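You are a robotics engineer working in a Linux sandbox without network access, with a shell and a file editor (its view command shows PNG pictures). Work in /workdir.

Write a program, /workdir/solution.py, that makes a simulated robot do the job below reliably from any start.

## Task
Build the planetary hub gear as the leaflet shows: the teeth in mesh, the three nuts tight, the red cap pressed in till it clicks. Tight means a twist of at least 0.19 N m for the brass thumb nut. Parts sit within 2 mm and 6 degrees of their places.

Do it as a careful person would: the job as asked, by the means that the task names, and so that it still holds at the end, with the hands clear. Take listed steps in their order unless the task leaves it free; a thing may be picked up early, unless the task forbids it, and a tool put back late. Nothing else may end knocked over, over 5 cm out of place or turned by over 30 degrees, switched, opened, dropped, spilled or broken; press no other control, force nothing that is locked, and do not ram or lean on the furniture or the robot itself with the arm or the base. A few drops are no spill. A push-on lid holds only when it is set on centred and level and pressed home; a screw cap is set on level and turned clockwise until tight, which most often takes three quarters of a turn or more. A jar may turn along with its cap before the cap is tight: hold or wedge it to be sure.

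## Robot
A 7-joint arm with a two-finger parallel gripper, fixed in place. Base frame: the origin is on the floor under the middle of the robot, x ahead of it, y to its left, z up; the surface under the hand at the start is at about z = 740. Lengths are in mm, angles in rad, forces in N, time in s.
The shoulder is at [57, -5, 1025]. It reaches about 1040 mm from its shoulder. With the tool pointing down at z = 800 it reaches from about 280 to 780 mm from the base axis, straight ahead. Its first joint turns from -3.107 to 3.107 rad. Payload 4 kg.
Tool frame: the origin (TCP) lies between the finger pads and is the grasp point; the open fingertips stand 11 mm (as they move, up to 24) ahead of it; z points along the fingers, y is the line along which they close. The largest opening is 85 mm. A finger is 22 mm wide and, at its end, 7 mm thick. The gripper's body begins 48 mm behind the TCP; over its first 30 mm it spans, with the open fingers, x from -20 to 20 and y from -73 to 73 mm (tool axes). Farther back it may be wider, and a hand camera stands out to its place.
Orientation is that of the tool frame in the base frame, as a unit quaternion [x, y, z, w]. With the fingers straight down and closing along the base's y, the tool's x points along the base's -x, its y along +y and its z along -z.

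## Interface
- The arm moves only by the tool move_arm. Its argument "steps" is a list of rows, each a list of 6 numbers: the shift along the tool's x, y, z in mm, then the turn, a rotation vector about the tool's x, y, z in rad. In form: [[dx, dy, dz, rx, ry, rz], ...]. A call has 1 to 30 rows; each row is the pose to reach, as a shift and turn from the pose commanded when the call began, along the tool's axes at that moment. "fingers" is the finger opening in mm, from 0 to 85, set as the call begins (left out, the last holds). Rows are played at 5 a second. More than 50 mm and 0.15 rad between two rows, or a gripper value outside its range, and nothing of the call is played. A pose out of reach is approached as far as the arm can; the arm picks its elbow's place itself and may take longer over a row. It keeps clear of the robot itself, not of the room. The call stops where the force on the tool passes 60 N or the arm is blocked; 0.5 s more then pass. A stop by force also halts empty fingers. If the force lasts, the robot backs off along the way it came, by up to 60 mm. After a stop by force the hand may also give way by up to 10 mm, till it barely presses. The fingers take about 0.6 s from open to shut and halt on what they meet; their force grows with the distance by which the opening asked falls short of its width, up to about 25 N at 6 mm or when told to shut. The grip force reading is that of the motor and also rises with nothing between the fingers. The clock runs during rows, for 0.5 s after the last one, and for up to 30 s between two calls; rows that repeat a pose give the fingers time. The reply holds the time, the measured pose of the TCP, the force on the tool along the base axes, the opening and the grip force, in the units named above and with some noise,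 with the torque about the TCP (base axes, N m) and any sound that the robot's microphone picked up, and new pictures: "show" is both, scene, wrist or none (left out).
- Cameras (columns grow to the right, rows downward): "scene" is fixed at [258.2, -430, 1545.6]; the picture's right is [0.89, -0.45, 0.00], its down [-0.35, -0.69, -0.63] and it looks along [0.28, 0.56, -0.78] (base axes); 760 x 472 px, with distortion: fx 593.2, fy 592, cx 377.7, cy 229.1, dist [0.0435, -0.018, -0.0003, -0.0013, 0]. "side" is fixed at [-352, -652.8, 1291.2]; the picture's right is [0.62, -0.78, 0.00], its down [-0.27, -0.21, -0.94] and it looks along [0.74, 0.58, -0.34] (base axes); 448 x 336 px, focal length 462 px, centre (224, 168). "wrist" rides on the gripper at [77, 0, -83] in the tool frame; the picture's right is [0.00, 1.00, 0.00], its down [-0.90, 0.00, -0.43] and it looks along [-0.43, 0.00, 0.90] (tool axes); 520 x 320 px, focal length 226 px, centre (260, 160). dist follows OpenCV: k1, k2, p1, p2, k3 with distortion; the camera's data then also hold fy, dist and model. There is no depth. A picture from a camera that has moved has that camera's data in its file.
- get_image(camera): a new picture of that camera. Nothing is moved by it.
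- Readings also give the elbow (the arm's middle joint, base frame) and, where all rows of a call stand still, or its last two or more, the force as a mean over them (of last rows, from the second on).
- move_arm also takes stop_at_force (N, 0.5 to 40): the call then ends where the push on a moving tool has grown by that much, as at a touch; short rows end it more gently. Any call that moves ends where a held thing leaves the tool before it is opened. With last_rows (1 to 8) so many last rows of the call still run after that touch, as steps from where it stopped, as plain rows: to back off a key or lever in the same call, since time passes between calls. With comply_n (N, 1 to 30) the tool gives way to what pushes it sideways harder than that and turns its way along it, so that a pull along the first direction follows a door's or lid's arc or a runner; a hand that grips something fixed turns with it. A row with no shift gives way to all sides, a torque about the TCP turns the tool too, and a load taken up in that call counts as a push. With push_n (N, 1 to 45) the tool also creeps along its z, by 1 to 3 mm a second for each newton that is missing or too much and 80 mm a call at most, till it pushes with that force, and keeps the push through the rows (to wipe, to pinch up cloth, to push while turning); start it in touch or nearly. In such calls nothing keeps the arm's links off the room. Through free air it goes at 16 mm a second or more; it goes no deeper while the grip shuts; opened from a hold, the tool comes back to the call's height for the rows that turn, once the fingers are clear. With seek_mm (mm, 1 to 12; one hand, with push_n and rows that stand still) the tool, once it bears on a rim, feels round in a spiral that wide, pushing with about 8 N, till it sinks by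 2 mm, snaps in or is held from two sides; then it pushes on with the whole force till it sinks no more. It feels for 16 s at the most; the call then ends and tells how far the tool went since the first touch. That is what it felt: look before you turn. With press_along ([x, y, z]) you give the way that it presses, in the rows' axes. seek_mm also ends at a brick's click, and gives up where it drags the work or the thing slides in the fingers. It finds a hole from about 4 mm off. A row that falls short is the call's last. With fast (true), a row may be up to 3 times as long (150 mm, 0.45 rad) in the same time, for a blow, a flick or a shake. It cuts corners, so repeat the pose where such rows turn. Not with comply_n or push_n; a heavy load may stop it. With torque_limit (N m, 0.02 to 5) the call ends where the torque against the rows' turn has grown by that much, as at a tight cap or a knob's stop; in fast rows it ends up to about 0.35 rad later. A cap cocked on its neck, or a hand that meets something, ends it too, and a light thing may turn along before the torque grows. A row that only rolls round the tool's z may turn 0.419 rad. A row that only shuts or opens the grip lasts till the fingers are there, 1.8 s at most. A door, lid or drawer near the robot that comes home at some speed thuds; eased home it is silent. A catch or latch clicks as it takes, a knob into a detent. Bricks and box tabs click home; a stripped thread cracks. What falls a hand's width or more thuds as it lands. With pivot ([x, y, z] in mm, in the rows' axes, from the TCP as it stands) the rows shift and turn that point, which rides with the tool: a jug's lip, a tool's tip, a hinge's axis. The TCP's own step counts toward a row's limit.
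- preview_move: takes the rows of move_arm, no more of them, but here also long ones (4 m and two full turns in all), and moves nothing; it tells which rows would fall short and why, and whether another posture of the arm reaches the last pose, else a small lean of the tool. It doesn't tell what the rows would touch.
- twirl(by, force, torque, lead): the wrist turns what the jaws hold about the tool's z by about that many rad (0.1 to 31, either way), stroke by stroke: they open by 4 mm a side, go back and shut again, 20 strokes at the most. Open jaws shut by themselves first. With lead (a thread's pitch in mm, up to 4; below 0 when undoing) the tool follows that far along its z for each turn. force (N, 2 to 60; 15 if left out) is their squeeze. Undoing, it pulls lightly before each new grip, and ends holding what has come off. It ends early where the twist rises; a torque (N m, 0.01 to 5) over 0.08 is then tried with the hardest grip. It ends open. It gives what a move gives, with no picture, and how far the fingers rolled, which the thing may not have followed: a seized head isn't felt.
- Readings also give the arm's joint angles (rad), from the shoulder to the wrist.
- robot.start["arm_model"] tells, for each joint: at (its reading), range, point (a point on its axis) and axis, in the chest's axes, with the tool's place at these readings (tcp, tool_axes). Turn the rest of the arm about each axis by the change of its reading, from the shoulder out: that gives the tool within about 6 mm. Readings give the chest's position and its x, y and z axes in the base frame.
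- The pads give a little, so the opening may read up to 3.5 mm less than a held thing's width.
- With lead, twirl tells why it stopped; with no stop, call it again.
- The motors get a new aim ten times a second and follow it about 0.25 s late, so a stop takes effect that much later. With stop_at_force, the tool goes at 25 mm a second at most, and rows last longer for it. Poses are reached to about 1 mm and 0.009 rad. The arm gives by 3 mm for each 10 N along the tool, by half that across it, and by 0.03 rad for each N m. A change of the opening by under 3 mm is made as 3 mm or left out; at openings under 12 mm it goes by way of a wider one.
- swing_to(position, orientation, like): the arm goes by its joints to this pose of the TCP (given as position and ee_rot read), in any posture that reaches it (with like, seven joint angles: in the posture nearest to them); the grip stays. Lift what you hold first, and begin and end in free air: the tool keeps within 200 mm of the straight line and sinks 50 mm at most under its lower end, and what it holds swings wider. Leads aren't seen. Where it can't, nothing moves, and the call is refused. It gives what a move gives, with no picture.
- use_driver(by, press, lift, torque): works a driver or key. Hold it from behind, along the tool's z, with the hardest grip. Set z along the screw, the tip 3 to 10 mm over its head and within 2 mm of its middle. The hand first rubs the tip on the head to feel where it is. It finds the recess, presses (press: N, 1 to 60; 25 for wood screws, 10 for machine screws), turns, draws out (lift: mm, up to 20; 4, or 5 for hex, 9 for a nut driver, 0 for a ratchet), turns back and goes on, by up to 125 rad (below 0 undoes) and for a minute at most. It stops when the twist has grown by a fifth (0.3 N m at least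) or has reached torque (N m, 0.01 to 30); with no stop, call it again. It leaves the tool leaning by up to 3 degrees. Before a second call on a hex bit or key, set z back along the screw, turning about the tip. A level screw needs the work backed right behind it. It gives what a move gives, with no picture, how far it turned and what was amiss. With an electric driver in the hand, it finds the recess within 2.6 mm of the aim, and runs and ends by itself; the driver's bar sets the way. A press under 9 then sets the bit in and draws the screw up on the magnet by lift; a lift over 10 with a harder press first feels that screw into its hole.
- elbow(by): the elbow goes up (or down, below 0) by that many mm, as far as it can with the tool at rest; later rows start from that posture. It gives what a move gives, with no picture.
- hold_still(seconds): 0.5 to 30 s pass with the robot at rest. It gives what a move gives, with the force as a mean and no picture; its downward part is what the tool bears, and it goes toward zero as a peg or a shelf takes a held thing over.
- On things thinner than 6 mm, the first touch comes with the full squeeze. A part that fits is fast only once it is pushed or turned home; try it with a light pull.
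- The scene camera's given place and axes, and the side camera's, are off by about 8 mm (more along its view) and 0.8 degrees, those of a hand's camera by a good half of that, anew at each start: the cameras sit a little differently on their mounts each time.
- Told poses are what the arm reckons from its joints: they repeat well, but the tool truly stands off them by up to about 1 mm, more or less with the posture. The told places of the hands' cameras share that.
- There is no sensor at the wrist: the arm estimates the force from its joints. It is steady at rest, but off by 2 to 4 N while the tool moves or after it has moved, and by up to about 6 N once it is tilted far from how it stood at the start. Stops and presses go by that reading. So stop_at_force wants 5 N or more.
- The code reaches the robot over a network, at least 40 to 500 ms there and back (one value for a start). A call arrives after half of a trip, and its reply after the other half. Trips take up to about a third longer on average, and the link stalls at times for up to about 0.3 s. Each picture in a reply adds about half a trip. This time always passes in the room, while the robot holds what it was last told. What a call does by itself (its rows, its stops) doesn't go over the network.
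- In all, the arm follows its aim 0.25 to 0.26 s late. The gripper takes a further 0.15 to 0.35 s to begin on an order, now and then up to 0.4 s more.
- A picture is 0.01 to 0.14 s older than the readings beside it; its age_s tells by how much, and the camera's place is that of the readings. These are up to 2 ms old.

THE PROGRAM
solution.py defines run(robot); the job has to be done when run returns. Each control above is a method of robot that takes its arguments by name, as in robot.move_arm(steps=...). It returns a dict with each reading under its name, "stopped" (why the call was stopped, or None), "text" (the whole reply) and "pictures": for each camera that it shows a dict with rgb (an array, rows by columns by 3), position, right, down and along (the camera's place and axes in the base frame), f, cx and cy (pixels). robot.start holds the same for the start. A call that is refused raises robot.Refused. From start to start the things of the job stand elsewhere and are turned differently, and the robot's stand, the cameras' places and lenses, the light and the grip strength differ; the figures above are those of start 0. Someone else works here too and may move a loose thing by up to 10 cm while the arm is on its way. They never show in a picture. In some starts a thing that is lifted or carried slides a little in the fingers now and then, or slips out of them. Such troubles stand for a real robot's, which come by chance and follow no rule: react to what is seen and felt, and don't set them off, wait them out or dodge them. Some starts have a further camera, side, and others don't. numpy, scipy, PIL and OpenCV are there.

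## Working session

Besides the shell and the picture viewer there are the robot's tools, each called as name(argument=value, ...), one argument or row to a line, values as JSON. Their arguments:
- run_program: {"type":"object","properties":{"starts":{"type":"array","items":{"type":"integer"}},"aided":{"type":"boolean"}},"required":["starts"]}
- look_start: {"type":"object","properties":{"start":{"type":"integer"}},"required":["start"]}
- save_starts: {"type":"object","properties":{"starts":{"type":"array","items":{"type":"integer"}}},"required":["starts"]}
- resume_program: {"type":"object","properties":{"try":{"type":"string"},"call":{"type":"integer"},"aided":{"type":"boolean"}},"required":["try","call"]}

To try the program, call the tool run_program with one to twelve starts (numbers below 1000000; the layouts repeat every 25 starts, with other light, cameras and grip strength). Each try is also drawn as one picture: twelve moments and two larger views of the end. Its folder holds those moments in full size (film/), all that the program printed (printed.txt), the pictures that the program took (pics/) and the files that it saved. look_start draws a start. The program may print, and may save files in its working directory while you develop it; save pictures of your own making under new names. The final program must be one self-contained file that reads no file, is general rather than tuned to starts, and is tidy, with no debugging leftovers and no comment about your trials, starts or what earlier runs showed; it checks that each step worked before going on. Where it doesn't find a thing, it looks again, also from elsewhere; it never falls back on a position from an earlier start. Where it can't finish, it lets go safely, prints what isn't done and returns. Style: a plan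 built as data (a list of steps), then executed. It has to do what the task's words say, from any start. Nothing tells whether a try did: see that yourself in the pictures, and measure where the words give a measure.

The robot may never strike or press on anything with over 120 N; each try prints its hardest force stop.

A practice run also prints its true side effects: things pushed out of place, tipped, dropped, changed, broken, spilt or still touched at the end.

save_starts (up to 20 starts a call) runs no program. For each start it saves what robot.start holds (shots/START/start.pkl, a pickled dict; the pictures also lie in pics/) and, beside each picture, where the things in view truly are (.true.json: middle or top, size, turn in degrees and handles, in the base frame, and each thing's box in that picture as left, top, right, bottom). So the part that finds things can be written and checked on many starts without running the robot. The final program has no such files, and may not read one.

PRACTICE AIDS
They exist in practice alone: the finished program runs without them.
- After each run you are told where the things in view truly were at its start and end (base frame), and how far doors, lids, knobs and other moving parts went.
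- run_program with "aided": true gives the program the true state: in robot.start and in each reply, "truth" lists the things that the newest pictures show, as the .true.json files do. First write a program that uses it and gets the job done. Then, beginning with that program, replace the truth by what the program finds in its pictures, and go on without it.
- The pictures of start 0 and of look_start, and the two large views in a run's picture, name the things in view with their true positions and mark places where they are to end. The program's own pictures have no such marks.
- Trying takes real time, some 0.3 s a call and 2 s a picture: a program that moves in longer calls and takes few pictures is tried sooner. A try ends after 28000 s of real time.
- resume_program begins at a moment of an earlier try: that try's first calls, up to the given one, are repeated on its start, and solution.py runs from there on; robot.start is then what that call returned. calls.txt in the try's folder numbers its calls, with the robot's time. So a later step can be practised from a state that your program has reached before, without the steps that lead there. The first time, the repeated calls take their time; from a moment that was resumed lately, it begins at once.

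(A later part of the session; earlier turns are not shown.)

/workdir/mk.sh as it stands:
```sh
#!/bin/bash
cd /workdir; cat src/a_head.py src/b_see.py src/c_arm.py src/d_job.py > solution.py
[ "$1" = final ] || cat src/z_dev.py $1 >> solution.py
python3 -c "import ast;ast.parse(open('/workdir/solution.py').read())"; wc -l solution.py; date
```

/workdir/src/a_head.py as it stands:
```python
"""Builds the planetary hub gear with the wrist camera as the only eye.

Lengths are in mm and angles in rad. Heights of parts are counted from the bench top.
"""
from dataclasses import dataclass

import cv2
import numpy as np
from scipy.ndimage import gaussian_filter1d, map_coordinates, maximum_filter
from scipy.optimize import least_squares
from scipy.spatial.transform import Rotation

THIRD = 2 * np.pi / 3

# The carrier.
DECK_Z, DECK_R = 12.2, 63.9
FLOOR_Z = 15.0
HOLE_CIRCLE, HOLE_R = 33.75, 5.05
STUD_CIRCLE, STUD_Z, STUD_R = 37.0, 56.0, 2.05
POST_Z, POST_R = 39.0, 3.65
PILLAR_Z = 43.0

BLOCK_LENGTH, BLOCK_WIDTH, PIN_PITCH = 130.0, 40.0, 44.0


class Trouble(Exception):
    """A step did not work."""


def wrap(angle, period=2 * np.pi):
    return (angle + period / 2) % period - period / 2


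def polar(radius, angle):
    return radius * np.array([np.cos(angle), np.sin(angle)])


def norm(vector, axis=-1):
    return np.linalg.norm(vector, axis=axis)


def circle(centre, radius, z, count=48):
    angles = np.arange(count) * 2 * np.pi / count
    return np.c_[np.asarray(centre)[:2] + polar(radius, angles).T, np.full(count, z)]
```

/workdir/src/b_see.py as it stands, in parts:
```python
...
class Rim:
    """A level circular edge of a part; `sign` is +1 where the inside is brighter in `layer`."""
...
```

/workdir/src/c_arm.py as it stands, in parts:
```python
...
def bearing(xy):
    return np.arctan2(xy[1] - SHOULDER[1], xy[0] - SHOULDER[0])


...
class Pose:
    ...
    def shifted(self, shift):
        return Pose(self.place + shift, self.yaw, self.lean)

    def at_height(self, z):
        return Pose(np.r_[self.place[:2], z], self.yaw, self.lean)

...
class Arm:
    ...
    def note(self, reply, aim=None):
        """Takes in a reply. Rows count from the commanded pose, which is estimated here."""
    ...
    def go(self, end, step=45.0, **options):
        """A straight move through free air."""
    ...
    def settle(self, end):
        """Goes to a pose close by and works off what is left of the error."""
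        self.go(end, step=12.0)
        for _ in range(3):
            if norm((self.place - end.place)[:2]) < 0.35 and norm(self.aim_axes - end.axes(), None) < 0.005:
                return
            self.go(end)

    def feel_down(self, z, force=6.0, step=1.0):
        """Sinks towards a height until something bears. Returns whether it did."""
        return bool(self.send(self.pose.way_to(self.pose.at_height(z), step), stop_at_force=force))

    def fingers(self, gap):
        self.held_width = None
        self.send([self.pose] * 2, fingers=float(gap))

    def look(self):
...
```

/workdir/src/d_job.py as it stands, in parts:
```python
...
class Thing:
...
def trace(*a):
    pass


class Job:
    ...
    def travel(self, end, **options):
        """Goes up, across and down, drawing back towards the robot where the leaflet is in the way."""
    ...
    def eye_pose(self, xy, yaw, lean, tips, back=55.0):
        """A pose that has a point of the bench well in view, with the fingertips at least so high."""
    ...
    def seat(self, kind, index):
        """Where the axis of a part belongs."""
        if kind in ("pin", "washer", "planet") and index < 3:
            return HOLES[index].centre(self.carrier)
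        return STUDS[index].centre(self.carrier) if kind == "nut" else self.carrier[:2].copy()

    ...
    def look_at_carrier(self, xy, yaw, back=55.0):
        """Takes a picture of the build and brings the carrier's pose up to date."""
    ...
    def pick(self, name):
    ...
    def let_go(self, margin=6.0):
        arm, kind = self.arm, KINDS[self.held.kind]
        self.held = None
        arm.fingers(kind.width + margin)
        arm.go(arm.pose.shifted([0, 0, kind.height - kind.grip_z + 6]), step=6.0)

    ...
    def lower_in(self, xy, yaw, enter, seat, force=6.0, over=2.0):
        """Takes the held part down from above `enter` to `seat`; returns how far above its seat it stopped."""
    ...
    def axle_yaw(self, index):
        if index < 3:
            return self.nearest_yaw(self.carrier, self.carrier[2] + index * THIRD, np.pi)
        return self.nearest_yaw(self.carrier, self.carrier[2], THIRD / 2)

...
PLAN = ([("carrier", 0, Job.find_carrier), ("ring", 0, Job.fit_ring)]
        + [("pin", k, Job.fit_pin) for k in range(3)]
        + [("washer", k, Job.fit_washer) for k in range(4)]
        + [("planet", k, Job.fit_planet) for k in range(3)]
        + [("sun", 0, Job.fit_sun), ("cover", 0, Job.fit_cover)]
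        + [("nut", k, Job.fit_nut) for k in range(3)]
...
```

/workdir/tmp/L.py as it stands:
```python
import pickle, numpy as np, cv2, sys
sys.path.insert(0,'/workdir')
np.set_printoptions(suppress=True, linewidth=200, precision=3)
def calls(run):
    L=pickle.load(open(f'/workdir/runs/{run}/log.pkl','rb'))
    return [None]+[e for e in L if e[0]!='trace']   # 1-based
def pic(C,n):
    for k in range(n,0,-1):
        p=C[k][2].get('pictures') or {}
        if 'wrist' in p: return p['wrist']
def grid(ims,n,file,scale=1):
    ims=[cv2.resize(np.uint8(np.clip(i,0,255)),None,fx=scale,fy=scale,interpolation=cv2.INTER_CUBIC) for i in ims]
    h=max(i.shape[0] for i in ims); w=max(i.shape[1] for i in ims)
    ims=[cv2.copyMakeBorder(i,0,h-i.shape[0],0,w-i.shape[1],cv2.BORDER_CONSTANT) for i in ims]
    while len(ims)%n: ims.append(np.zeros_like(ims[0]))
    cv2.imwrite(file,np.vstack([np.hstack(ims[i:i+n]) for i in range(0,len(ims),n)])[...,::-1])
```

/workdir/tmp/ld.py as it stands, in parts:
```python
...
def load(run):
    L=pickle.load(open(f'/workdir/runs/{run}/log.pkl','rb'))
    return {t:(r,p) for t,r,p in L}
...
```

run_program(
  starts=[0,9,16],
  aided=true,
)

```text
start 0: the program ran to its end; ended at 1115 s after 366 calls; force stops 0; side effects: hg cap is still touched; picture: runs/006_start0/film.png
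truly, at the start (base frame, mm): planet carrier middle [511.0, 132.0, 768.0], turned -166.0 degrees; black ring gear middle [698.0, 246.0, 749.0], turned 121.0 degrees; planet pin middle [528.0, 345.0, 766.0], turned -94.0 degrees; planet gear middle [641.0, -91.0, 752.0], turned 18.0 degrees; planet pin middle [526.0, 301.0, 766.0], turned -94.0 degrees; planet gear middle [396.0, -101.0, 752.0], turned 76.0 degrees; planet pin middle [523.0, 258.0, 766.0], turned -94.0 degrees; planet gear middle [749.0, 79.0, 752.0], turned -56.0 degrees; bronze thrust washer middle [552.0, -5.0, 756.0], turned -97.0 degrees; bronze thrust washer middle [547.0, -51.0, 756.0], turned -97.0 degrees; bronze thrust washer middle [541.0, -96.0, 756.0], turned -97.0 degrees; bronze thrust washer middle [535.0, -142.0, 756.0], turned -97.0 degrees; sun gear middle [460.0, -47.0, 752.0], turned -65.0 degrees; blue carrier cover middle [538.0, 534.0, 749.0], turned 93.0 degrees; brass thumb nut middle [366.0, 42.0, 751.0], turned -156.0 degrees; brass thumb nut middle [611.0, -243.0, 751.0], turned -176.0 degrees
truly, at the end (base frame, mm): planet carrier middle [511.0, 132.0, 768.0], turned -166.0 degrees; black ring gear middle [511.0, 132.0, 761.0], turned 113.0 degrees; planet pin middle [520.0, 99.0, 765.0], turned -24.0 degrees; planet gear middle [535.0, 156.0, 769.0], turned 82.0 degrees; planet pin middle [479.0, 141.0, 765.0], turned -143.0 degrees; planet gear middle [479.0, 141.0, 769.0], turned 80.0 degrees; planet pin middle [535.0, 155.0, 765.0], turned -79.0 degrees; planet gear middle [520.0, 99.0, 769.0], turned -14.0 degrees; bronze thrust washer middle [478.0, 141.0, 756.0], turned -106.0 degrees; bronze thrust washer middle [535.0, 155.0, 756.0], turned -53.0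 degrees; bronze thrust washer middle [511.0, 132.0, 756.0], turned -32.0 degrees; bronze thrust washer middle [520.0, 99.0, 756.0], turned 26.0 degrees; sun gear middle [511.0, 131.0, 769.0], turned -1.0 degrees; blue carrier cover middle [512.0, 132.0, 791.0], turned 74.0 degrees; brass thumb nut middle [485.0, 106.0, 799.0], turned -173.0 degrees; brass thumb nut middle [547.0, 122.0, 799.0], turned -163.0 degrees
['[353] STEP cap 0']
[179] TROUBLE the planet is not where it was
[366] CRASH Traceback (most recent call last): |   File "solution.py", line 1031, in run |     _run(_Spy(robot)) |     ~~~~^^^^^^^^^^^^^ |   File "sol

start 9: the program ran to its end; ended at 438 s after 244 calls; force stops 0; side effects: hg cover is still touched; picture: runs/006_start9/film.png
truly, at the start (base frame, mm): planet carrier middle [575.0, 103.0, 768.0], turned -87.0 degrees; black ring gear middle [717.0, 341.0, 749.0], turned 159.0 degrees; planet pin middle [587.0, 320.0, 766.0], turned -102.0 degrees; planet gear middle [387.0, 90.0, 752.0], turned 168.0 degrees; planet pin middle [577.0, 277.0, 766.0], turned -102.0 degrees; planet gear middle [347.0, -107.0, 752.0], turned 111.0 degrees; planet pin middle [568.0, 234.0, 766.0], turned -102.0 degrees; planet gear middle [335.0, -17.0, 752.0], turned -180.0 degrees; bronze thrust washer middle [547.0, -50.0, 756.0], turned -86.0 degrees; bronze thrust washer middle [550.0, -95.0, 756.0], turned -86.0 degrees; bronze thrust washer middle [554.0, -141.0, 756.0], turned -86.0 degrees; bronze thrust washer middle [557.0, -187.0, 756.0], turned -86.0 degrees; sun gear middle [653.0, -239.0, 752.0], turned 100.0 degrees; blue carrier cover middle [665.0, 550.0, 749.0], turned 49.0 degrees; brass thumb nut middle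 [721.0, 82.0, 751.0], turned -130.0 degrees; brass thumb nut middle [768.0, -94.0, 751.0], turned 19.0 degrees
truly, at the end (base frame, mm): planet carrier middle [575.0, 103.0, 768.0], turned -87.0 degrees; black ring gear middle [574.0, 104.0, 761.0], turned 133.0 degrees; planet pin middle [560.0, 73.0, 765.0], turned -70.0 degrees; planet gear middle [556.0, 132.0, 769.0], turned 89.0 degrees; planet pin middle [556.0, 132.0, 765.0], turned 172.0 degrees; planet gear middle [560.0, 73.0, 769.0], turned -176.0 degrees; planet pin middle [609.0, 105.0, 765.0], turned -123.0 degrees; planet gear middle [608.0, 105.0, 769.0], turned -174.0 degrees; bronze thrust washer middle [556.0, 132.0, 756.0], turned -148.0 degrees; bronze thrust washer middle [609.0, 105.0, 756.0], turned -86.0 degrees; bronze thrust washer middle [560.0, 72.0, 756.0], turned -30.0 degrees; bronze thrust washer middle [575.0, 103.0, 756.0], turned -90.0 degrees; sun gear middle [575.0, 103.0, 769.0], turned 137.0 degrees; blue carrier cover middle [656.0, 540.0, 798.0], turned 48.0 degrees; brass thumb nut middle [721.0, 82.0, 751.0], turned -130.0 degrees; brass thumb nut middle [768.0, -94.0, 751.0], turned 19.0 degrees
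['[234] STEP cover 0']
[244] TROUBLE a pose is out of reach

start 16: the program ran to its end; ended at 434 s after 298 calls; force stops 0; side effects: hg cover is still touched; picture: runs/006_start16/film.png
truly, at the start (base frame, mm): planet carrier middle [543.0, 114.0, 768.0], turned -162.0 degrees; black ring gear middle [444.0, 450.0, 749.0], turned 9.0 degrees; planet pin middle [628.0, 370.0, 766.0], turned -106.0 degrees; planet gear middle [720.0, 37.0, 752.0], turned -16.0 degrees; planet pin middle [616.0, 328.0, 766.0], turned -106.0 degrees; planet gear middle [489.0, -154.0, 752.0], turned 65.0 degrees; planet pin middle [604.0, 285.0, 766.0], turned -106.0 degrees; planet gear middle [642.0, -190.0, 752.0], turned -2.0 degrees; bronze thrust washer middle [575.0, -14.0, 756.0], turned -90.0 degrees; bronze thrust washer middle [575.0, -60.0, 756.0], turned -90.0 degrees; bronze thrust washer middle [575.0, -106.0, 756.0], turned -90.0 degrees; bronze thrust washer middle [575.0, -152.0, 756.0], turned -90.0 degrees; sun gear middle [875.0, -200.0, 752.0], turned -97.0 degrees; blue carrier cover middle [774.0, 433.0, 749.0], turned -15.0 degrees; brass thumb nut middle [790.0, 19.0, 751.0], turned -104.0 degrees; brass thumb nut middle [780.0, -232.0, 751.0], turned -22.0 degrees
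truly, at the end (base frame, mm): planet carrier middle [543.0, 114.0, 768.0], turned -162.0 degrees; black ring gear middle [544.0, 114.0, 761.0], turned -20.0 degrees; planet pin middle [560.0, 72.0, 770.0], turned 118.0 degrees; planet gear middle [510.0, 121.0, 769.0], turned -34.0 degrees; planet pin middle [510.0, 121.0, 765.0], turned -154.0 degrees; planet gear middle [550.0, 89.0, 776.0], turned 6.0 degrees; planet pin middle [566.0, 139.0, 765.0], turned -86.0 degrees; planet gear middle [566.0, 139.0, 769.0], turned 60.0 degrees; bronze thrust washer middle [511.0, 121.0, 756.0], turned -92.0 degrees; bronze thrust washer middle [566.0, 140.0, 756.0], turned -36.0 degrees; bronze thrust washer middle [543.0, 114.0, 757.0], turned -102.0 degrees; bronze thrust washer middle [560.0, 105.0, 756.0], turned -160.0 degrees; sun gear middle [535.0, 118.0, 785.0], turned -94.0 degrees; blue carrier cover middle [761.0, 426.0, 791.0], turned -15.0 degrees; brass thumb nut middle [790.0, 19.0, 751.0], turned -104.0 degrees; brass thumb nut middle [780.0, -232.0, 751.0], turned -22.0 degrees
['[288] STEP cover 0']
[179] TROUBLE the planet is not where it was
[298] TROUBLE a pose is out of reach
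```

```bash
cd /workdir && tail -n +52 runs/006_start0/trace.txt | cut -c1-700; echo; tail -n 32 runs/006_start9/trace.txt | cut -c1-200
```

```text
[166] grip washer [-0.15 -0.05 21.6 ] 25.5 24.4 [1.1, -0.7, -0.4] -0.09 0.0
[169] inhand washer [ 0.51 -0.11 -0.  ] 0.0 1.0 1
[169] carrier [-0.163 -0.142 -0.   ] 0.82
[169] axle 3 [-0.03 -0.02] 1.0
[175] lowered washer False 0.2 [-0.09 -0.05] [1.1, 0.1, -0.1]
[177] STEP planet 0
[179] measure planet [645.04 -94.42  -0.11] [0.  8.2] 0.5 0.09
[179] TROUBLE the planet is not where it was
[198] survey planet2.0@396,-101 nut2.1@367,41 sun1.8@460,-49 pin1.7@524,257 sun1.2@523,-76 nut2.5@697,-117 nut2.1@612,-244 cap2.0@758,-102 planet2.0@749,78 planet2.1@640,-93 pin1.7@527,300 pin1.7@530,344 cover1.6@539,535 planet1.3@1069,-164 planet1.3@1072,-123 planet1.2@1070,-82
[198] STEP planet 0
[200] measure planet [640.15 -91.05  -0.1 ] [-0.   1.6] 1.0 0.91
[207] grip planet [-0.24  0.03 39.9 ] 20.0 25.1 [0.0, 0.5, 0.5] -0.0 0.0
[210] inhand planet [-0.23 -0.1  -0.  ] -0.1 1.0 0.62
[210] carrier [-0.1   -0.046  0.   ] 0.91
[210] axle 0 [1.66 1.59] 0.6
[210] ringphase 1.59 0.79
[214] lowered planet False 0.1 [0.29 0.13] [1.0, -1.1, 2.4]
[216] STEP planet 1
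[218] measure planet [ 395.51 -101.35    0.06] [-0.3 -0.2] 1.0 0.91
[223] grip planet [-0.15 -0.04 39.2 ] 20.0 25.0 [2.2, -0.4, -0.4] 0.0 0.0
[226] inhand planet [-0.12 -0.17 -0.  ] -0.9 0.81 0.56
[226] carrier [0.108 0.164 0.   ] 0.85
[226] axle 1 [ 0.06 -0.16] 1.0
[226] ringphase 1.8 0.87
[231] lowered planet False -0.3 [-0.14  0.26] [0.3, -0.1, 3.5]
[233] STEP planet 2
[235] measure planet [748.75  79.13  -0.14] [-0.3  0.8] 1.0 0.89
[242] grip planet [-0.4   0.48 39.4 ] 20.0 24.9 [1.3, 0.1, 0.9] 1.04 0.0
[245] inhand planet [-0.5  -0.29 -0.  ] 1.4 0.96 0.47
[245] carrier [ 0.033 -0.03  -0.   ] 0.87
[245] axle 2 [-0.4  -0.78] 0.4
[245] ringphase 2.15 0.9
[252] lowered planet True -0.1 [0.16 0.07] [0.4, 1.5, 0.9]
[254] STEP sun 0
[256] measure sun [459.91 -47.28  -0.09] [0.3 1.6] 1.0 0.86
[261] grip sun [-0.42 -0.07 39.8 ] 18.7 24.9 [-0.5, 0.0, -0.6] -0.0 0.0
[264] inhand sun [ 0.04 -0.47 -0.  ] -8.5 1.0 0.25
[264] carrier [-0.053  0.115  0.001] 1.0
[264] axle 3 [-0.   -0.01] 1.0
[264] planetphase -1.8 0.85
[264] planetphase -1.4 0.95
[264] planetphase -2.9 0.96
[268] lowered sun True 0.0 [ 0.27 -0.41] [-1.0, -2.5, 0.3]
[270] STEP cover 0
[272] measure cover [537.45 533.86   1.11] [-1.7 -0.9] 0.93 1.0
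[276] grip cover [ 0.4  -0.32 30.3 ] 34.8 24.6 [0.9, 0.2, -1.4] -0.0 0.0
[279] inhand cover [-1.37 -0.34 -0.  ] 0.4 0.82 1
[279] carrier [-0.248 -0.125 -0.   ] 0.83
[285] lowered cover False -0.7 [ 0.64 -0.21] [0.5, -0.1, -1.9]
[287] STEP nut 0
[289] measure nut [ 696.26 -116.43   -0.  ] [-0.5  0.6] 1.0 1.0
[296] grip nut [-0.22  0.68 37.5 ] 23.9 24.7 [0.5, 0.5, 0.7] -0.0 0.0
[299] inhand nut [ 0.67 -0.24  0.  ] 0.0 0.69 1
[299] carrier [ 0.166 -0.232 -0.001] 0.98
[299] stud [-0.06  0.21] 1.0
[304] lowered nut True 6.6 [ 0.04 -0.24] [0.4, 0.1, 1.4]
[305] twirl 4.400000000000091 t: 531.0 | position: [502.0, 167.6, 829.7] | ee_rot: [0.031, 1.0, -0.001, -0.003] | contact_force: [1.2, 0.0, 0.4] | mean force: [1.19, 0.03, 0.47] | ft_torque: [0.02, 0.21, -0.06] | finger_gap: 37.7 | gripper_force: 0.0 | joint angles: [0.901, 0.785, 0.881, 1.737, -0.714, 0.979, -2.943] | elbow: [253.1, 231.1, 1318.9] | chest position: [0.0, 0.0, 1024.8] | chest axes: [[1.0, 0.0, 0.0], [0.0, 1.0, 0.0], [0.0, 0.0, 1.0]] | fingers rolled: 16.057 | strokes: 6
[306] twirl 2.7000000000000455 t: 604.8 | position: [502.6, 167.5, 828.0] | ee_rot: [0.032, 0.999, 0.0, 0.0] | contact_force: [1.8, 0.2, 0.5] | mean force: [1.76, 0.1, 0.48] | ft_torque: [0.0, 0.12, -0.05] | finger_gap: 37.7 | gripper_force: 0.0 | joint angles: [0.902, 0.789, 0.887, 1.742, -0.728, 0.974, -2.932] | elbow: [253.1, 232.0, 1317.8] | chest position: [0.0, 0.0, 1024.8] | chest axes: [[1.0, 0.0, 0.0], [0.0, 1.0, 0.0], [0.0, 0.0, 1.0]] | fingers rolled: 15.708 | strokes: 6
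[307] twirl 2.1000000000000227 t: 645.6 | position: [501.4, 167.5, 827.4] | ee_rot: [-0.158, 0.987, 0.0, 0.001] | contact_force: [0.8, 0.6, -0.1] | mean force: [0.78, 0.59, -0.1] | ft_torque: [0.01, -0.05, -0.17] | finger_gap: 36.9 | gripper_force: 0.0 | joint angles: [0.85, 0.75, 0.784, 1.745, -0.651, 0.923, -2.615] | elbow: [257.0, 213.0, 1329.0] | chest position: [0.0, 0.0, 1024.8] | chest axes: [[1.0, 0.0, 0.0], [0.0, 1.0, 0.0], [0.0, 0.0, 1.0]] | fingers rolled: 5.812 | strokes: 4 | stopped: the twist at the wrist rose to the torque asked for
[309] STEP nut 1
[312] measure nut [366.01  42.17   0.  ] [-0.6  0.8] 1.0 1.0
[318] grip nut [ 0.16 -0.21 37.7 ] 24.4 24.7 [0.3, 0.8, -0.9] -0.0 0.0
[321] inhand nut [-0.52 -0.31 -0.  ] 0.0 0.88 1
[321] carrier [ 0.197  0.319 -0.   ] 1.0
[321] stud [-0. -0.] 1.0
[325] lowered nut True 6.0 [ 0.05 -0.27] [-1.0, 0.4, 0.0]
[326] twirl 3.8007778685096127 t: 735.0 | position: [485.7, 105.3, 829.3] | ee_rot: [0.202, 0.979, 0.004, -0.004] | contact_force: [1.3, -0.7, -0.3] | mean force: [1.25, -0.78, -0.32] | ft_torque: [0.04, 0.19, -0.16] | finger_gap: 37.7 | gripper_force: 0.0 | joint angles: [0.862, 0.775, 0.997, 1.862, -0.803, 0.976, -3.044] | elbow: [261.1, 221.0, 1320.8] | chest position: [0.0, 0.0, 1024.8] | chest axes: [[1.0, 0.0, 0.0], [0.0, 1.0, 0.0], [0.0, 0.0, 1.0]] | fingers rolled: 16.406 | strokes: 6
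[327] twirl 2.9007778685096355 t: 807.3 | position: [485.6, 105.4, 828.4] | ee_rot: [0.205, 0.979, 0.006, 0.003] | contact_force: [1.0, 0.0, 0.3] | mean force: [1.07, -0.18, 0.23] | ft_torque: [-0.01, 0.09, -0.21] | finger_gap: 37.7 | gripper_force: 0.0 | joint angles: [0.857, 0.761, 0.976, 1.876, -0.796, 0.942, -3.056] | elbow: [259.0, 217.1, 1326.0] | chest position: [0.0, 0.0, 1024.8] | chest axes: [[1.0, 0.0, 0.0], [0.0, 1.0, 0.0], [0.0, 0.0, 1.0]] | fingers rolled: 15.708 | strokes: 6
[328] twirl 2.7007778685097037 t: 854.8 | position: [484.4, 105.5, 828.2] | ee_rot: [-0.399, 0.917, 0.004, 0.007] | contact_force: [1.5, 0.9, 1.0] | mean force: [1.37, 0.85, 1.05] | ft_torque: [-0.13, 0.08, -0.05] | finger_gap: 37.7 | gripper_force: 0.1 | joint angles: [0.675, 0.646, 0.656, 1.876, -0.559, 0.796, -2.039] | elbow: [264.1, 154.9, 1357.9] | chest position: [0.0, 0.0, 1024.8] | chest axes: [[1.0, 0.0, 0.0], [0.0, 1.0, 0.0], [0.0, 0.0, 1.0]] | fingers rolled: 5.62 | strokes: 5 | stopped: the twist at the wrist rose to the torque asked for
[330] STEP nut 2
[332] measure nut [ 611.46 -243.5     0.  ] [-0.1  0.8] 1.0 1.0
[339] grip nut [ 0.25  0.01 37.7 ] 24.7 24.9 [1.1, 0.3, -0.8] -0.0 0.0
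[342] inhand nut [-0.58 -0.32 -0.  ] 0.0 0.73 1
[342] carrier [-0.07  -0.003  0.   ] 1.0
[342] stud [-0. -0.] 1.0
[348] lowered nut True 5.7 [-0.01 -0.21] [1.0, -0.4, -1.3]
[349] twirl 3.1006820482376725 t: 944.6 | position: [546.9, 121.6, 828.6] | ee_rot: [0.119, 0.993, 0.004, 0.004] | contact_force: [0.9, -0.6, -0.4] | mean force: [0.85, -0.66, -0.44] | ft_torque: [0.05, 0.08, -0.05] | finger_gap: 38.0 | gripper_force: 0.0 | joint angles: [0.759, 0.833, 0.888, 1.648, -0.745, 1.023, -3.004] | elbow: [294.0, 211.0, 1304.0] | chest position: [0.0, 0.0, 1024.8] | chest axes: [[1.0, 0.0, 0.0], [0.0, 1.0, 0.0], [0.0, 0.0, 1.0]] | fingers rolled: 16.232 | strokes: 6
[350] twirl 1.3006820482376042 t: 1016.9 | position: [545.8, 122.0, 826.8] | ee_rot: [0.119, 0.993, -0.002, 0.006] | contact_force: [0.3, -0.7, -0.5] | mean force: [0.4, -0.62, -0.55] | ft_torque: [0.43, 0.01, 0.0] | finger_gap: 38.0 | gripper_force: 0.1 | joint angles: [0.77, 0.836, 0.894, 1.653, -0.744, 1.012, -3.012] | elbow: [292.1, 213.9, 1303.0] | chest position: [0.0, 0.0, 1024.8] | chest axes: [[1.0, 0.0, 0.0], [0.0, 1.0, 0.0], [0.0, 0.0, 1.0]] | fingers rolled: 15.708 | strokes: 6
[351] twirl 0.8006820482376042 t: 1093.0 | position: [546.7, 121.5, 826.3] | ee_rot: [0.722, -0.691, 0.002, -0.006] | contact_force: [0.7, -0.3, 0.1] | mean force: [0.74, -0.34, 0.09] | ft_torque: [0.1, 0.05, -0.08] | finger_gap: 37.7 | gripper_force: 0.0 | joint angles: [0.501, 0.712, 0.417, 1.642, -0.365, 0.852, -1.461] | elbow: [306.0, 128.0, 1341.9] | chest position: [0.0, 0.0, 1024.8] | chest axes: [[1.0, 0.0, 0.0], [0.0, 1.0, 0.0], [0.0, 0.0, 1.0]] | fingers rolled: 10.612 | strokes: 7
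[353] STEP cap 0
[356] measure cap [ 757.59 -101.55    0.  ] [-0.2  0.9] 1.0 1.0
[363] grip cap [ 0.08  0.23 32.9 ] 29.6 25.5 [0.7, -0.3, -0.8] 1.3 0.0
[366] inhand cap [-1.11 -0.55 -0.01] 0.0 0.79 1
[366] CRASH Traceback (most recent call last): |   File "solution.py", line 1031, in run |     _run(_Spy(robot)) |     ~~~~^^^^^^^^^^^^^ |   File "solution.py", line 999, in run |     step(job, index) |     ~~~~^^^^^^^^^^^^ |   File "solution.py", line 966, in fit_cap |     self.look_at_carrier(self.carrier[:2], yaw) |     ~~~~~~~~~~~~~~~~~~~~^^^^^^^^^^^^^^^^^^^^^^^ |   File "solution.py", line 714, in look_at_carrier |     pose, share = fit_rims(view, self.carrier_rims(), self.carrier, self.floor, 3.0, 0.01) |                   ~~~~~~~~^^^^^^^^^^^^^^^^^^^^^^^^^^^^^^^^^^^^^^^^^^^^^^^^^^^^^^^^^^^^^^^^ |   File "solution.py", line 179, in fit_rims |     return pose, agreeing / wanted |        

[175] ringphase 4.13 0.87
[179] lowered planet False -0.2 [-0.02  0.  ] [-1.6, -1.2, 2.4]
[181] STEP planet 1
[183] measure planet [386.71  89.48   0.01] [-1.1 -3.6] 1.0 0.91
[187] grip planet [-0.42 -0.34 39.7 ] 19.9 41.8 [-1.1, -0.6, 0.2] 0.01 0.0
[190] inhand planet [-0.14  0.22 -0.  ] 0.9 1.0 0.37
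[190] carrier [ 0.471 -0.206 -0.001] 0.82
[190] axle 1 [-0.1   0.01] 1.0
[190] ringphase -4.12 0.89
[195] lowered planet False -0.3 [0.1  0.38] [-1.1, -0.5, 2.8]
[197] STEP planet 2
[199] measure planet [ 347.07 -107.65   -0.15] [-2.5 -2.1] 1.0 0.92
[205] grip planet [-0.    0.47 39.6 ] 19.6 41.6 [0.3, 0.1, -0.3] 0.01 0.0
[208] inhand planet [-1.08 -0.24  0.  ] -0.8 1.0 0.47
[208] carrier [-0.754  0.231 -0.001] 0.8
[208] axle 2 [ 0.16 -0.03] 1.0
[208] ringphase 4.06 0.89
[215] lowered planet False -0.2 [ 0.22 -0.07] [-0.8, 0.3, 1.6]
[217] STEP sun 0
[219] measure sun [ 653.13 -238.66    0.17] [-4. -1.] 1.0 0.87
[223] grip sun [ 0.18  0.54 39.2 ] 18.8 42.1 [0.0, -0.3, 0.6] 0.0 0.0
[226] inhand sun [-0.98  0.34 -0.  ] -11.4 0.92 0.45
[226] carrier [0.36  0.147 0.003] 1.0
[226] axle 3 [-0.05 -0.08] 1.0
[226] planetphase -12.6 0.89
[226] planetphase -14.4 0.96
[226] planetphase -13.3 0.86
[231] lowered sun False 0.4 [1.23 0.26] [2.4, 0.0, 4.0]
[234] STEP cover 0
[236] measure cover [664.94 548.72   0.33] [ 0.2 -6.2] 0.89 1.0
[241] grip cover [-9.53  0.27 31.28] 35.6 41.8 [-0.7, -1.1, 1.3] 0.01 0.44999999999999996
[244] TROUBLE a pose is out of reach
```

View /workdir/runs/006_start0/film.png

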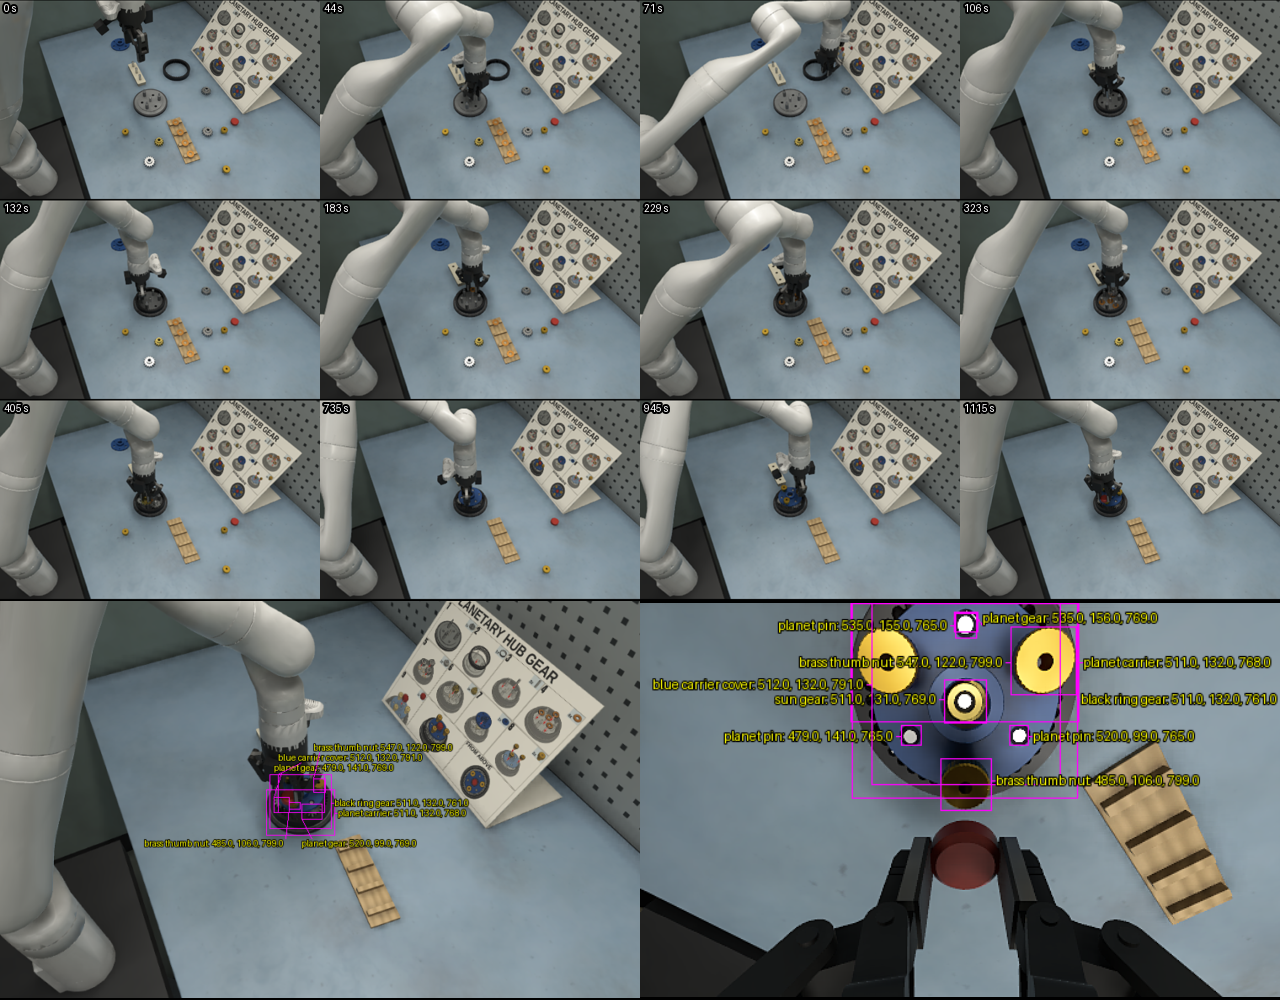

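```bash
cd /workdir && grep -n "calib" runs/006_start0/trace.txt; sed -n 350,354p runs/006_start0/calls.txt | cut -c1-200; cat > tmp/dev_cap.py <<'E'

def _exp(robot):
    job = Job(robot); arm = job.arm
    arm.mount = np.array([-1.082,-2.136,9.01,-0.0127,-0.008,0.001]); job.floor = 739.7
    job.carrier = np.array([510.965,131.732,0.774])
    job.built = [(n,i) for n,i,_ in PLAN[:-1]]
    job.things = [Thing("cap", np.array([757.6,-101.5]), 2.0)]
    job.carrier_rims = lambda: [Rim(47.2, 48, "blue", 1)]
    job.pick("cap")
    yaw = job.axle_yaw(3)
    job.look_at_carrier(job.carrier[:2], yaw)
    job.lower_in(job.carrier[:2], yaw, 63, 50)
    arm.look()
    job.let_go(4)
    arm.go(arm.pose.at_height(job.floor + 82 + 24))
    job.travel(job.eye_pose(job.carrier[:2], yaw, 0, 85, 55)); arm.look()
    job.travel(Pose(np.r_[job.carrier[:2], job.floor + 82 + 24], yaw))
    arm.fingers(0)
    for force in (6, 10, 15, 20, 25, 30):
        arm.feel_down(job.floor + 60 + 24, force)
        trace("press", force, arm.place[2] - job.floor - 24.1, arm.reply["contact_force"], arm.reply["stopped"])
    arm.go(arm.pose.shifted([0, 0, 20]))
    job.travel(job.eye_pose(job.carrier[:2], yaw, 0, 85, 55)); arm.look()
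    job.travel(job.eye_pose(job.carrier[:2], yaw, 0.7, 85, 55)); arm.look()
_run = _exp
E
./mk.sh tmp/dev_cap.py
```

```text
3:[32] calib [ -1.807  -0.903   8.388  -0.009  -0.004   0.003 510.977 131.697   0.773 740.807  -0.294   0.273] 0.06875656887779938
4:[35] calib [ -1.8    -1.276   8.947  -0.009  -0.004   0.003 510.999 131.718   0.773 739.8    -0.284   0.413] 0.07974477239035702
350 1016.9 s twirl
351 1093.0 s twirl
352 1094.5 s move_arm
353 1095.7 s move_arm
354 1100.8 s move_arm
1061 solution.py
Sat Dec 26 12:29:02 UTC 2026
```

resume_program(
  try="006_start0",
  call=353,
  aided=true,
)

```text
start 0: the program ran to its end; ended at 1154 s after 38 calls; force stops 0; side effects: none; picture: runs/007_start0/film.png
truly, at the start (base frame, mm): planet carrier middle [511.0, 132.0, 768.0], turned -166.0 degrees; black ring gear middle [698.0, 246.0, 749.0], turned 121.0 degrees; planet pin middle [528.0, 345.0, 766.0], turned -94.0 degrees; planet gear middle [641.0, -91.0, 752.0], turned 18.0 degrees; planet pin middle [526.0, 301.0, 766.0], turned -94.0 degrees; planet gear middle [396.0, -101.0, 752.0], turned 76.0 degrees; planet pin middle [523.0, 258.0, 766.0], turned -94.0 degrees; planet gear middle [749.0, 79.0, 752.0], turned -56.0 degrees; bronze thrust washer middle [552.0, -5.0, 756.0], turned -97.0 degrees; bronze thrust washer middle [547.0, -51.0, 756.0], turned -97.0 degrees; bronze thrust washer middle [541.0, -96.0, 756.0], turned -97.0 degrees; bronze thrust washer middle [535.0, -142.0, 756.0], turned -97.0 degrees; sun gear middle [460.0, -47.0, 752.0], turned -65.0 degrees; blue carrier cover middle [538.0, 534.0, 749.0], turned 93.0 degrees; brass thumb nut middle [366.0, 42.0, 751.0], turned -156.0 degrees; brass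 thumb nut middle [611.0, -243.0, 751.0], turned -176.0 degrees
truly, at the end (base frame, mm): planet carrier middle [511.0, 132.0, 768.0], turned -166.0 degrees; black ring gear middle [511.0, 132.0, 761.0], turned 113.0 degrees; planet pin middle [520.0, 99.0, 765.0], turned -24.0 degrees; planet gear middle [535.0, 156.0, 769.0], turned 82.0 degrees; planet pin middle [479.0, 141.0, 765.0], turned -143.0 degrees; planet gear middle [479.0, 141.0, 769.0], turned 80.0 degrees; planet pin middle [535.0, 155.0, 765.0], turned -79.0 degrees; planet gear middle [520.0, 99.0, 769.0], turned -14.0 degrees; bronze thrust washer middle [478.0, 141.0, 756.0], turned -106.0 degrees; bronze thrust washer middle [535.0, 155.0, 756.0], turned -53.0 degrees; bronze thrust washer middle [511.0, 132.0, 756.0], turned -32.0 degrees; bronze thrust washer middle [520.0, 99.0, 756.0], turned 26.0 degrees; sun gear middle [511.0, 131.0, 769.0], turned -1.0 degrees; blue carrier cover middle [512.0, 132.0, 791.0], turned 74.0 degrees; brass thumb nut middle [485.0, 106.0, 799.0], turned -173.0 degrees; brass thumb nut middle [547.0, 122.0, 799.0], turned -163.0 degrees
[]
```

```bash
cd /workdir; ls -la --time-style=full-iso runs/006_start*/trace.txt runs/007_start0/trace.txt; cut -c1-250 runs/007_start0/trace.txt; python3 - <<'E'
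import sys; sys.path.insert(0,'tmp')
from L import *
C=calls('007_start0')
ims=[c[2]['pictures']['wrist']['rgb'] for c in C[1:] if (c[2].get('pictures') or {}).get('wrist')]
grid(ims,2,'tmp/a.png',1.4)
E
```

```text
-rw-r--r-- 1 agent agent 11950 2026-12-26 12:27:24.467636526 +0000 runs/006_start0/trace.txt
-rw-r--r-- 1 agent agent  5433 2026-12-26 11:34:33.135496691 +0000 runs/006_start16/trace.txt
-rw-r--r-- 1 agent agent  4972 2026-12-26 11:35:13.667961816 +0000 runs/006_start9/trace.txt
-rw-r--r-- 1 agent agent  1308 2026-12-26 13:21:17.425786816 +0000 runs/007_start0/trace.txt
[2] measure cap [ 757.8  -101.58    0.  ] [ 0.2 -0.1] 1.0 1.0
[9] grip cap [-0.09 -0.16 32.8 ] 29.9 24.8 [1.0, 0.0, -1.1] 0.0 0.0
[12] inhand cap [-0.67 -0.15 -0.  ] 0.0 0.79 1
[12] carrier [0.399 0.175 0.   ] 0.52
[18] lowered cap True 5.1 [ 0.27 -0.07] [0.1, -0.2, 0.1]
[27] press 6 73.4 [0.4, 0.3, 0.8] stopped in row 13: the force on the tool changed by as much as was asked; the commanded pose now lies on the row's line, as far along as the tool got
[28] SOUND ['heard: snap']
[28] press 10 72.99999999999991 [1.4, -0.3, 0.0] stopped in row 8: the force on the tool changed by as much as was asked; the commanded pose now lies on the row's line, as far along as the tool got
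[29] press 15 72.4 [0.7, 0.4, 0.2] stopped in row 11: the force on the tool changed by as much as was asked; the commanded pose now lies on the row's line, as far along as the tool got
[30] press 20 72.4 [-1.3, -1.3, 1.2] stopped in row 12: the force on the tool changed by as much as was asked; the commanded pose now lies on the row's line, as far along as the tool got
[31] press 25 71.99999999999991 [0.5, -1.0, 1.5] stopped in row 13: the force on the tool changed by as much as was asked; the commanded pose now lies on the row's line, as far along as the tool got
[32] press 30 71.79999999999998 [-5.0, -1.7, 23.3] None
```

View /workdir/tmp/a.png

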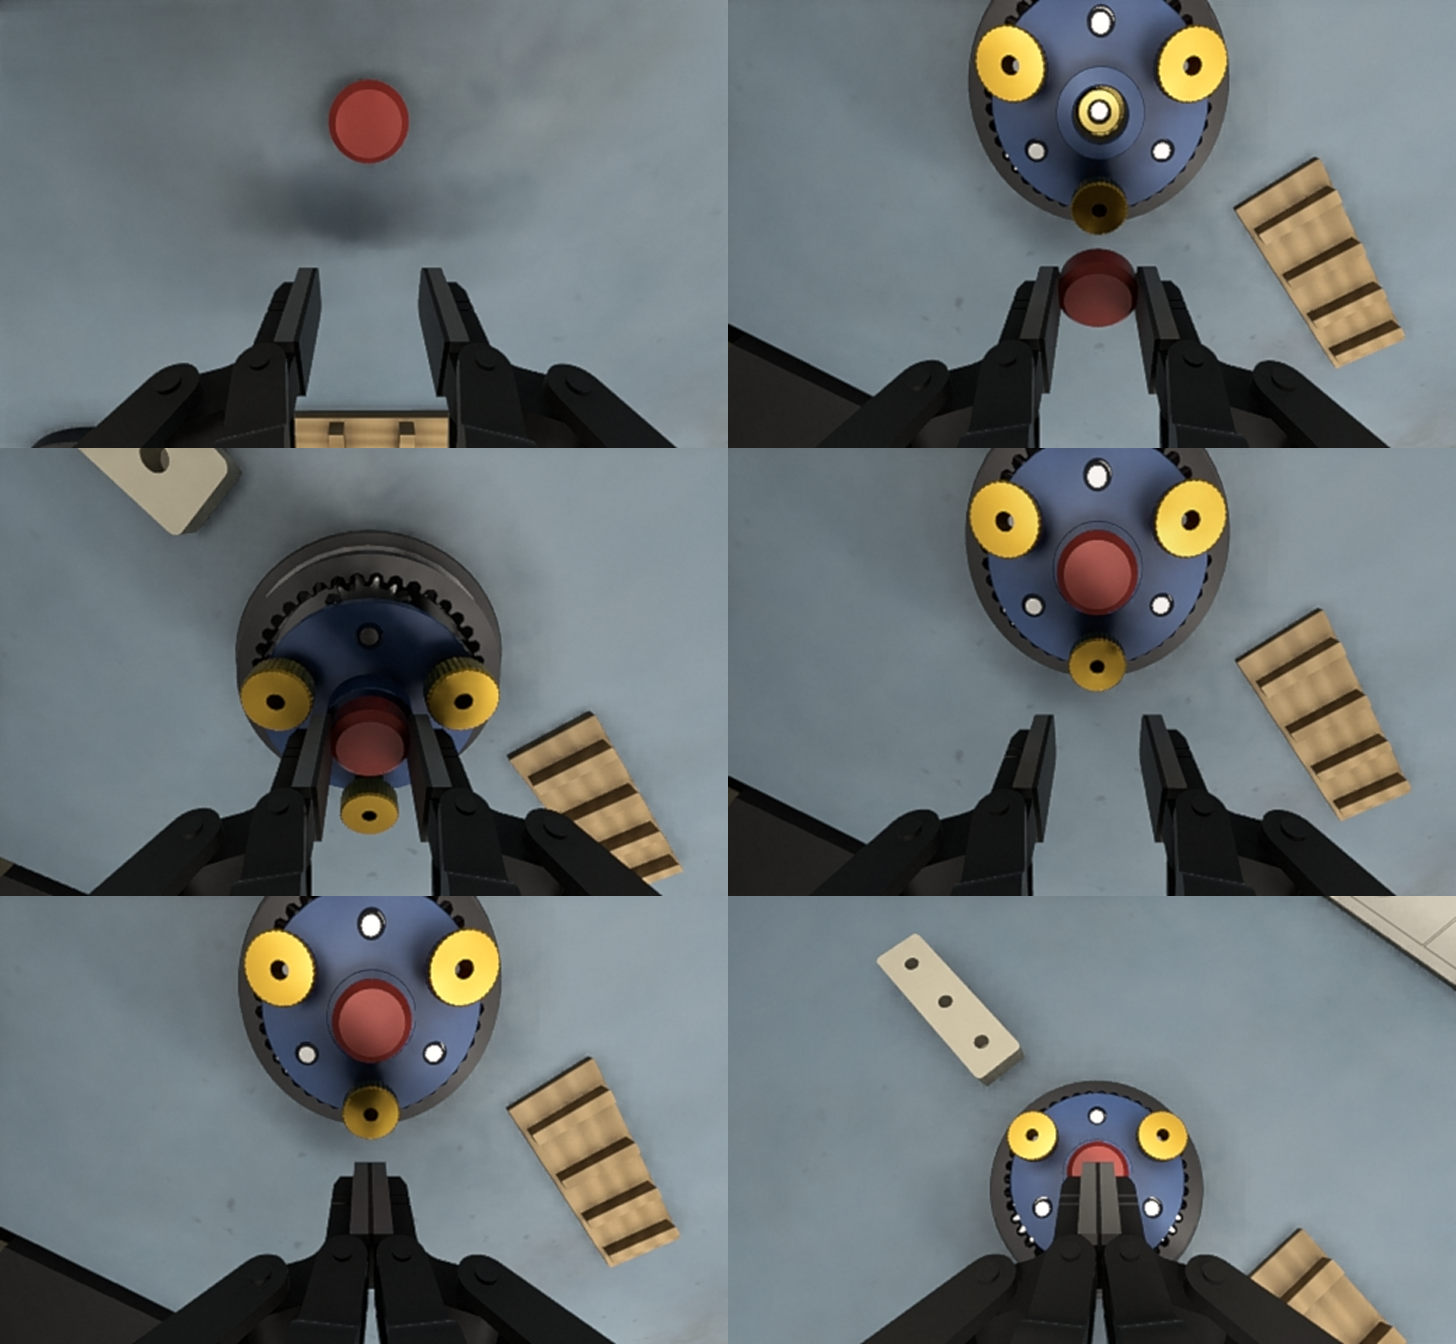

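```bash
cd /workdir && python3 - <<'E'
import pickle
s=pickle.load(open('shots/0/start.pkl','rb'))
print([ (j['range']) for j in s['arm_model']['joints']] if 'joints' in s['arm_model'] else s['arm_model'])
E
cat > tmp/dev_nut.py <<'E'

def _exp(robot):
    job = Job(robot); arm = job.arm
    arm.mount = np.array([-1.8,-1.276,8.947,-0.009,-0.004,0.003]); job.floor = 739.8
    job.carrier = np.array([511.0,131.7,0.773])
    job.built = [(n,i) for n,i,_ in PLAN[:-1]]
    def tr(tag):
        r = arm.reply
        tt = [(t['name'][:6], t.get('turn')) for t in (r.get('truth') or []) if 'nut' in t['name'] or 'planet carrier' in t['name']]
        trace(tag, 't', r['t'], 'yaw', round(arm.pose.yaw,3), 'q7', r['joint angles'][6], 'xyz', arm.place, 'T', r['ft_torque'], 'F', r['contact_force'], 'gap', r['finger_gap'], r['gripper_force'], (r['stopped'] or '')[:60], tt)
    def roll(by, step, **kw):
        n = int(np.ceil(abs(by)/step - 1e-6))
        rows = [[0,0,0,0,0,by*(k+1)/n] for k in range(n)]
        arm.note(robot.move_arm(steps=rows, **kw))
    xy = job.seat("nut", 1); h = bearing(xy)
    job.travel(Pose(np.r_[xy, job.floor+63+24+15], h), fingers=32)
    arm.settle(Pose(np.r_[xy, job.floor+63+24], h)); tr('at')
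    arm.look(); tr('look')
    arm.fingers(0); tr('shut')
    for k in range(8):
        roll(0.04, 0.02); tr('tw')
    arm.look(); tr('look')
    arm.fingers(32); tr('open')
    # speed of free rolls
    arm.go(arm.pose.shifted([0,0,12])); tr('up')
    roll(-2.6, 0.419); tr('back')
    roll(5.0, 0.419); tr('fwd')
    try:
        roll(-5.0, 1.2, fast=True); tr('fastback')
    except robot.Refused as e:
        trace('refused', e); roll(-5.0, 0.45, fast=True); tr('fastback')
    roll(5.0, 0.419, torque_limit=0.1); tr('fwd-limit')
_run = _exp
E
./mk.sh tmp/dev_nut.py; head -c 400 shots/0/*wrist.true.json 2>/dev/null || ls shots/0 shots/0/pics
```

```text
{'at': [-0.55065, 0.42638, -1.18141, 1.46573, 0.39357, 1.51041, 2.51868], 'range': [[-3.05433, 3.05433], [-2.19911, 2.19911], [-3.05433, 3.05433], [0.03491, 2.53073], [-3.05433, 3.05433], [-2.04204, 2.04204], [-3.05433, 3.05433]], 'point': [[60.0, 0.0, -128.4], [57.2, -4.6, 0.0], [128.0, -55.5, 191.5], [198.8, -96.2, 385.5], [364.6, 29.9, 375.3], [450.5, 91.6, 368.9], [450.3, 91.7, 201.4]], 'axis': [[0.0, 0.0, 1.0], [0.5233, 0.8522, 0.0], [-0.3524, 0.2164, -0.9105], [-0.5191, 0.7643, 0.3826], [-0.8113, -0.5815, 0.0607], [-0.5826, 0.8128, -0.0002], [0.0001, 0.0004, 1.0]], 'slides': [False, False, False, False, False, False, False], 'tcp': [450.3, 91.6, 59.4], 'tool_axes': [[-1.0, 0.001, 0.0001], [0.001, 1.0, -0.0004], [-0.0001, -0.0004, -1.0]]}
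1069 solution.py
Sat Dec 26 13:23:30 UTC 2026
shots/0:
pics
start.pkl

shots/0/pics:
000_scene.json
000_scene.png
000_scene.true.json
000_side.json
000_side.png
000_side.true.json
000_wrist.json
000_wrist.png
000_wrist.true.json
```

```bash
cd /workdir && python3 - <<'E'
import sys; sys.path.insert(0,'tmp')
from L import *
C=calls('006_start0')
print(C[299][2]['truth'][:2]); print(C[299][2].keys())
# time per kind of call
import collections
t=0; D=collections.defaultdict(list)
for n,c in enumerate(C[1:],1):
    r=c[2]; dt=r['t']-t; t=r['t']
    k=c[0]+('_f' if 'fingers' in c[1] else '')+('_s' if 'stop_at_force' in c[1] else '')+('_pic' if 'show' in c[1] else '')
    D[k].append((dt,c[1].get('steps',(0,))[0]))
for k,v in D.items():
    v=np.array(v); print(k,len(v),v.sum(0),v.mean(0))
E
```

```text
[{'name': 'planet carrier', 'centre': [511.0, 132.0, 768.0], 'size': [140.0, 140.0, 56.0], 'yaw': -166.0, 'tilt': 0, 'foot_top_z': [740.0, 796.0]}, {'name': 'black ring gear', 'centre': [511.0, 132.0, 761.0], 'size': [123.0, 124.0, 19.0], 'yaw': 113.0, 'tilt': 0, 'foot_top_z': [752.0, 771.0]}]
dict_keys(['stopped', 'text', 't', 'position', 'ee_rot', 'contact_force', 'ft_torque', 'finger_gap', 'gripper_force', 'joint angles', 'elbow', "joints allow a turn about the tool's z of", 'chest position', 'chest axes', 'truth', 'pictures'])
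move_arm 204 [264.1 655. ] [1.295 3.211]
move_arm_f 56 [117.2 314. ] [2.093 5.607]
swing_to 2 [11.9  0. ] [5.95 0.  ]
move_arm_pic 57 [47.8 57. ] [0.839 1.   ]
move_arm_s 38 [100.6 408. ] [ 2.647 10.737]
twirl 9 [573.2   0. ] [63.689  0.   ]
```

```bash
cd /workdir && sed -i "s/t.get('turn')/t.get('yaw')/" tmp/dev_nut.py && ./mk.sh tmp/dev_nut.py
```

```text
1069 solution.py
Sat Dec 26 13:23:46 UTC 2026
```

resume_program(
  try="006_start0",
  call=353,
  aided=true,
)

```text
start 0: the program ran to its end; ended at 1132 s after 23 calls; force stops 0; side effects: none; picture: runs/008_start0/film.png
truly, at the start (base frame, mm): planet carrier middle [511.0, 132.0, 768.0], turned -166.0 degrees; black ring gear middle [698.0, 246.0, 749.0], turned 121.0 degrees; planet pin middle [528.0, 345.0, 766.0], turned -94.0 degrees; planet gear middle [641.0, -91.0, 752.0], turned 18.0 degrees; planet pin middle [526.0, 301.0, 766.0], turned -94.0 degrees; planet gear middle [396.0, -101.0, 752.0], turned 76.0 degrees; planet pin middle [523.0, 258.0, 766.0], turned -94.0 degrees; planet gear middle [749.0, 79.0, 752.0], turned -56.0 degrees; bronze thrust washer middle [552.0, -5.0, 756.0], turned -97.0 degrees; bronze thrust washer middle [547.0, -51.0, 756.0], turned -97.0 degrees; bronze thrust washer middle [541.0, -96.0, 756.0], turned -97.0 degrees; bronze thrust washer middle [535.0, -142.0, 756.0], turned -97.0 degrees; sun gear middle [460.0, -47.0, 752.0], turned -65.0 degrees; blue carrier cover middle [538.0, 534.0, 749.0], turned 93.0 degrees; brass thumb nut middle [366.0, 42.0, 751.0], turned -156.0 degrees; brass thumb nut middle [611.0, -243.0, 751.0], turned -176.0 degrees
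truly, at the end (base frame, mm): planet carrier middle [511.0, 132.0, 768.0], turned -166.0 degrees; black ring gear middle [511.0, 132.0, 761.0], turned 113.0 degrees; planet gear middle [535.0, 156.0, 769.0], turned 82.0 degrees; planet gear middle [478.0, 141.0, 769.0], turned 80.0 degrees; planet pin middle [535.0, 155.0, 765.0], turned -79.0 degrees; planet gear middle [520.0, 99.0, 769.0], turned -14.0 degrees; sun gear middle [511.0, 131.0, 769.0], turned -1.0 degrees; blue carrier cover middle [512.0, 132.0, 791.0], turned 74.0 degrees; brass thumb nut middle [485.0, 106.0, 799.0], turned -174.0 degrees; brass thumb nut middle [547.0, 122.0, 799.0], turned -163.0 degrees; brass thumb nut middle [502.0, 168.0, 799.0], turned 8.0 degrees; red hub cap middle [758.0, -101.0, 749.0], turned 172.0 degrees; washer board middle [544.0, -73.0, 747.0], turned -97.0 degrees; pin block middle [526.0, 301.0, 749.0], turned -94.0 degrees; hub gear leaflet middle [918.0, 121.0, 873.0], turned -92.0 degrees
[]
```

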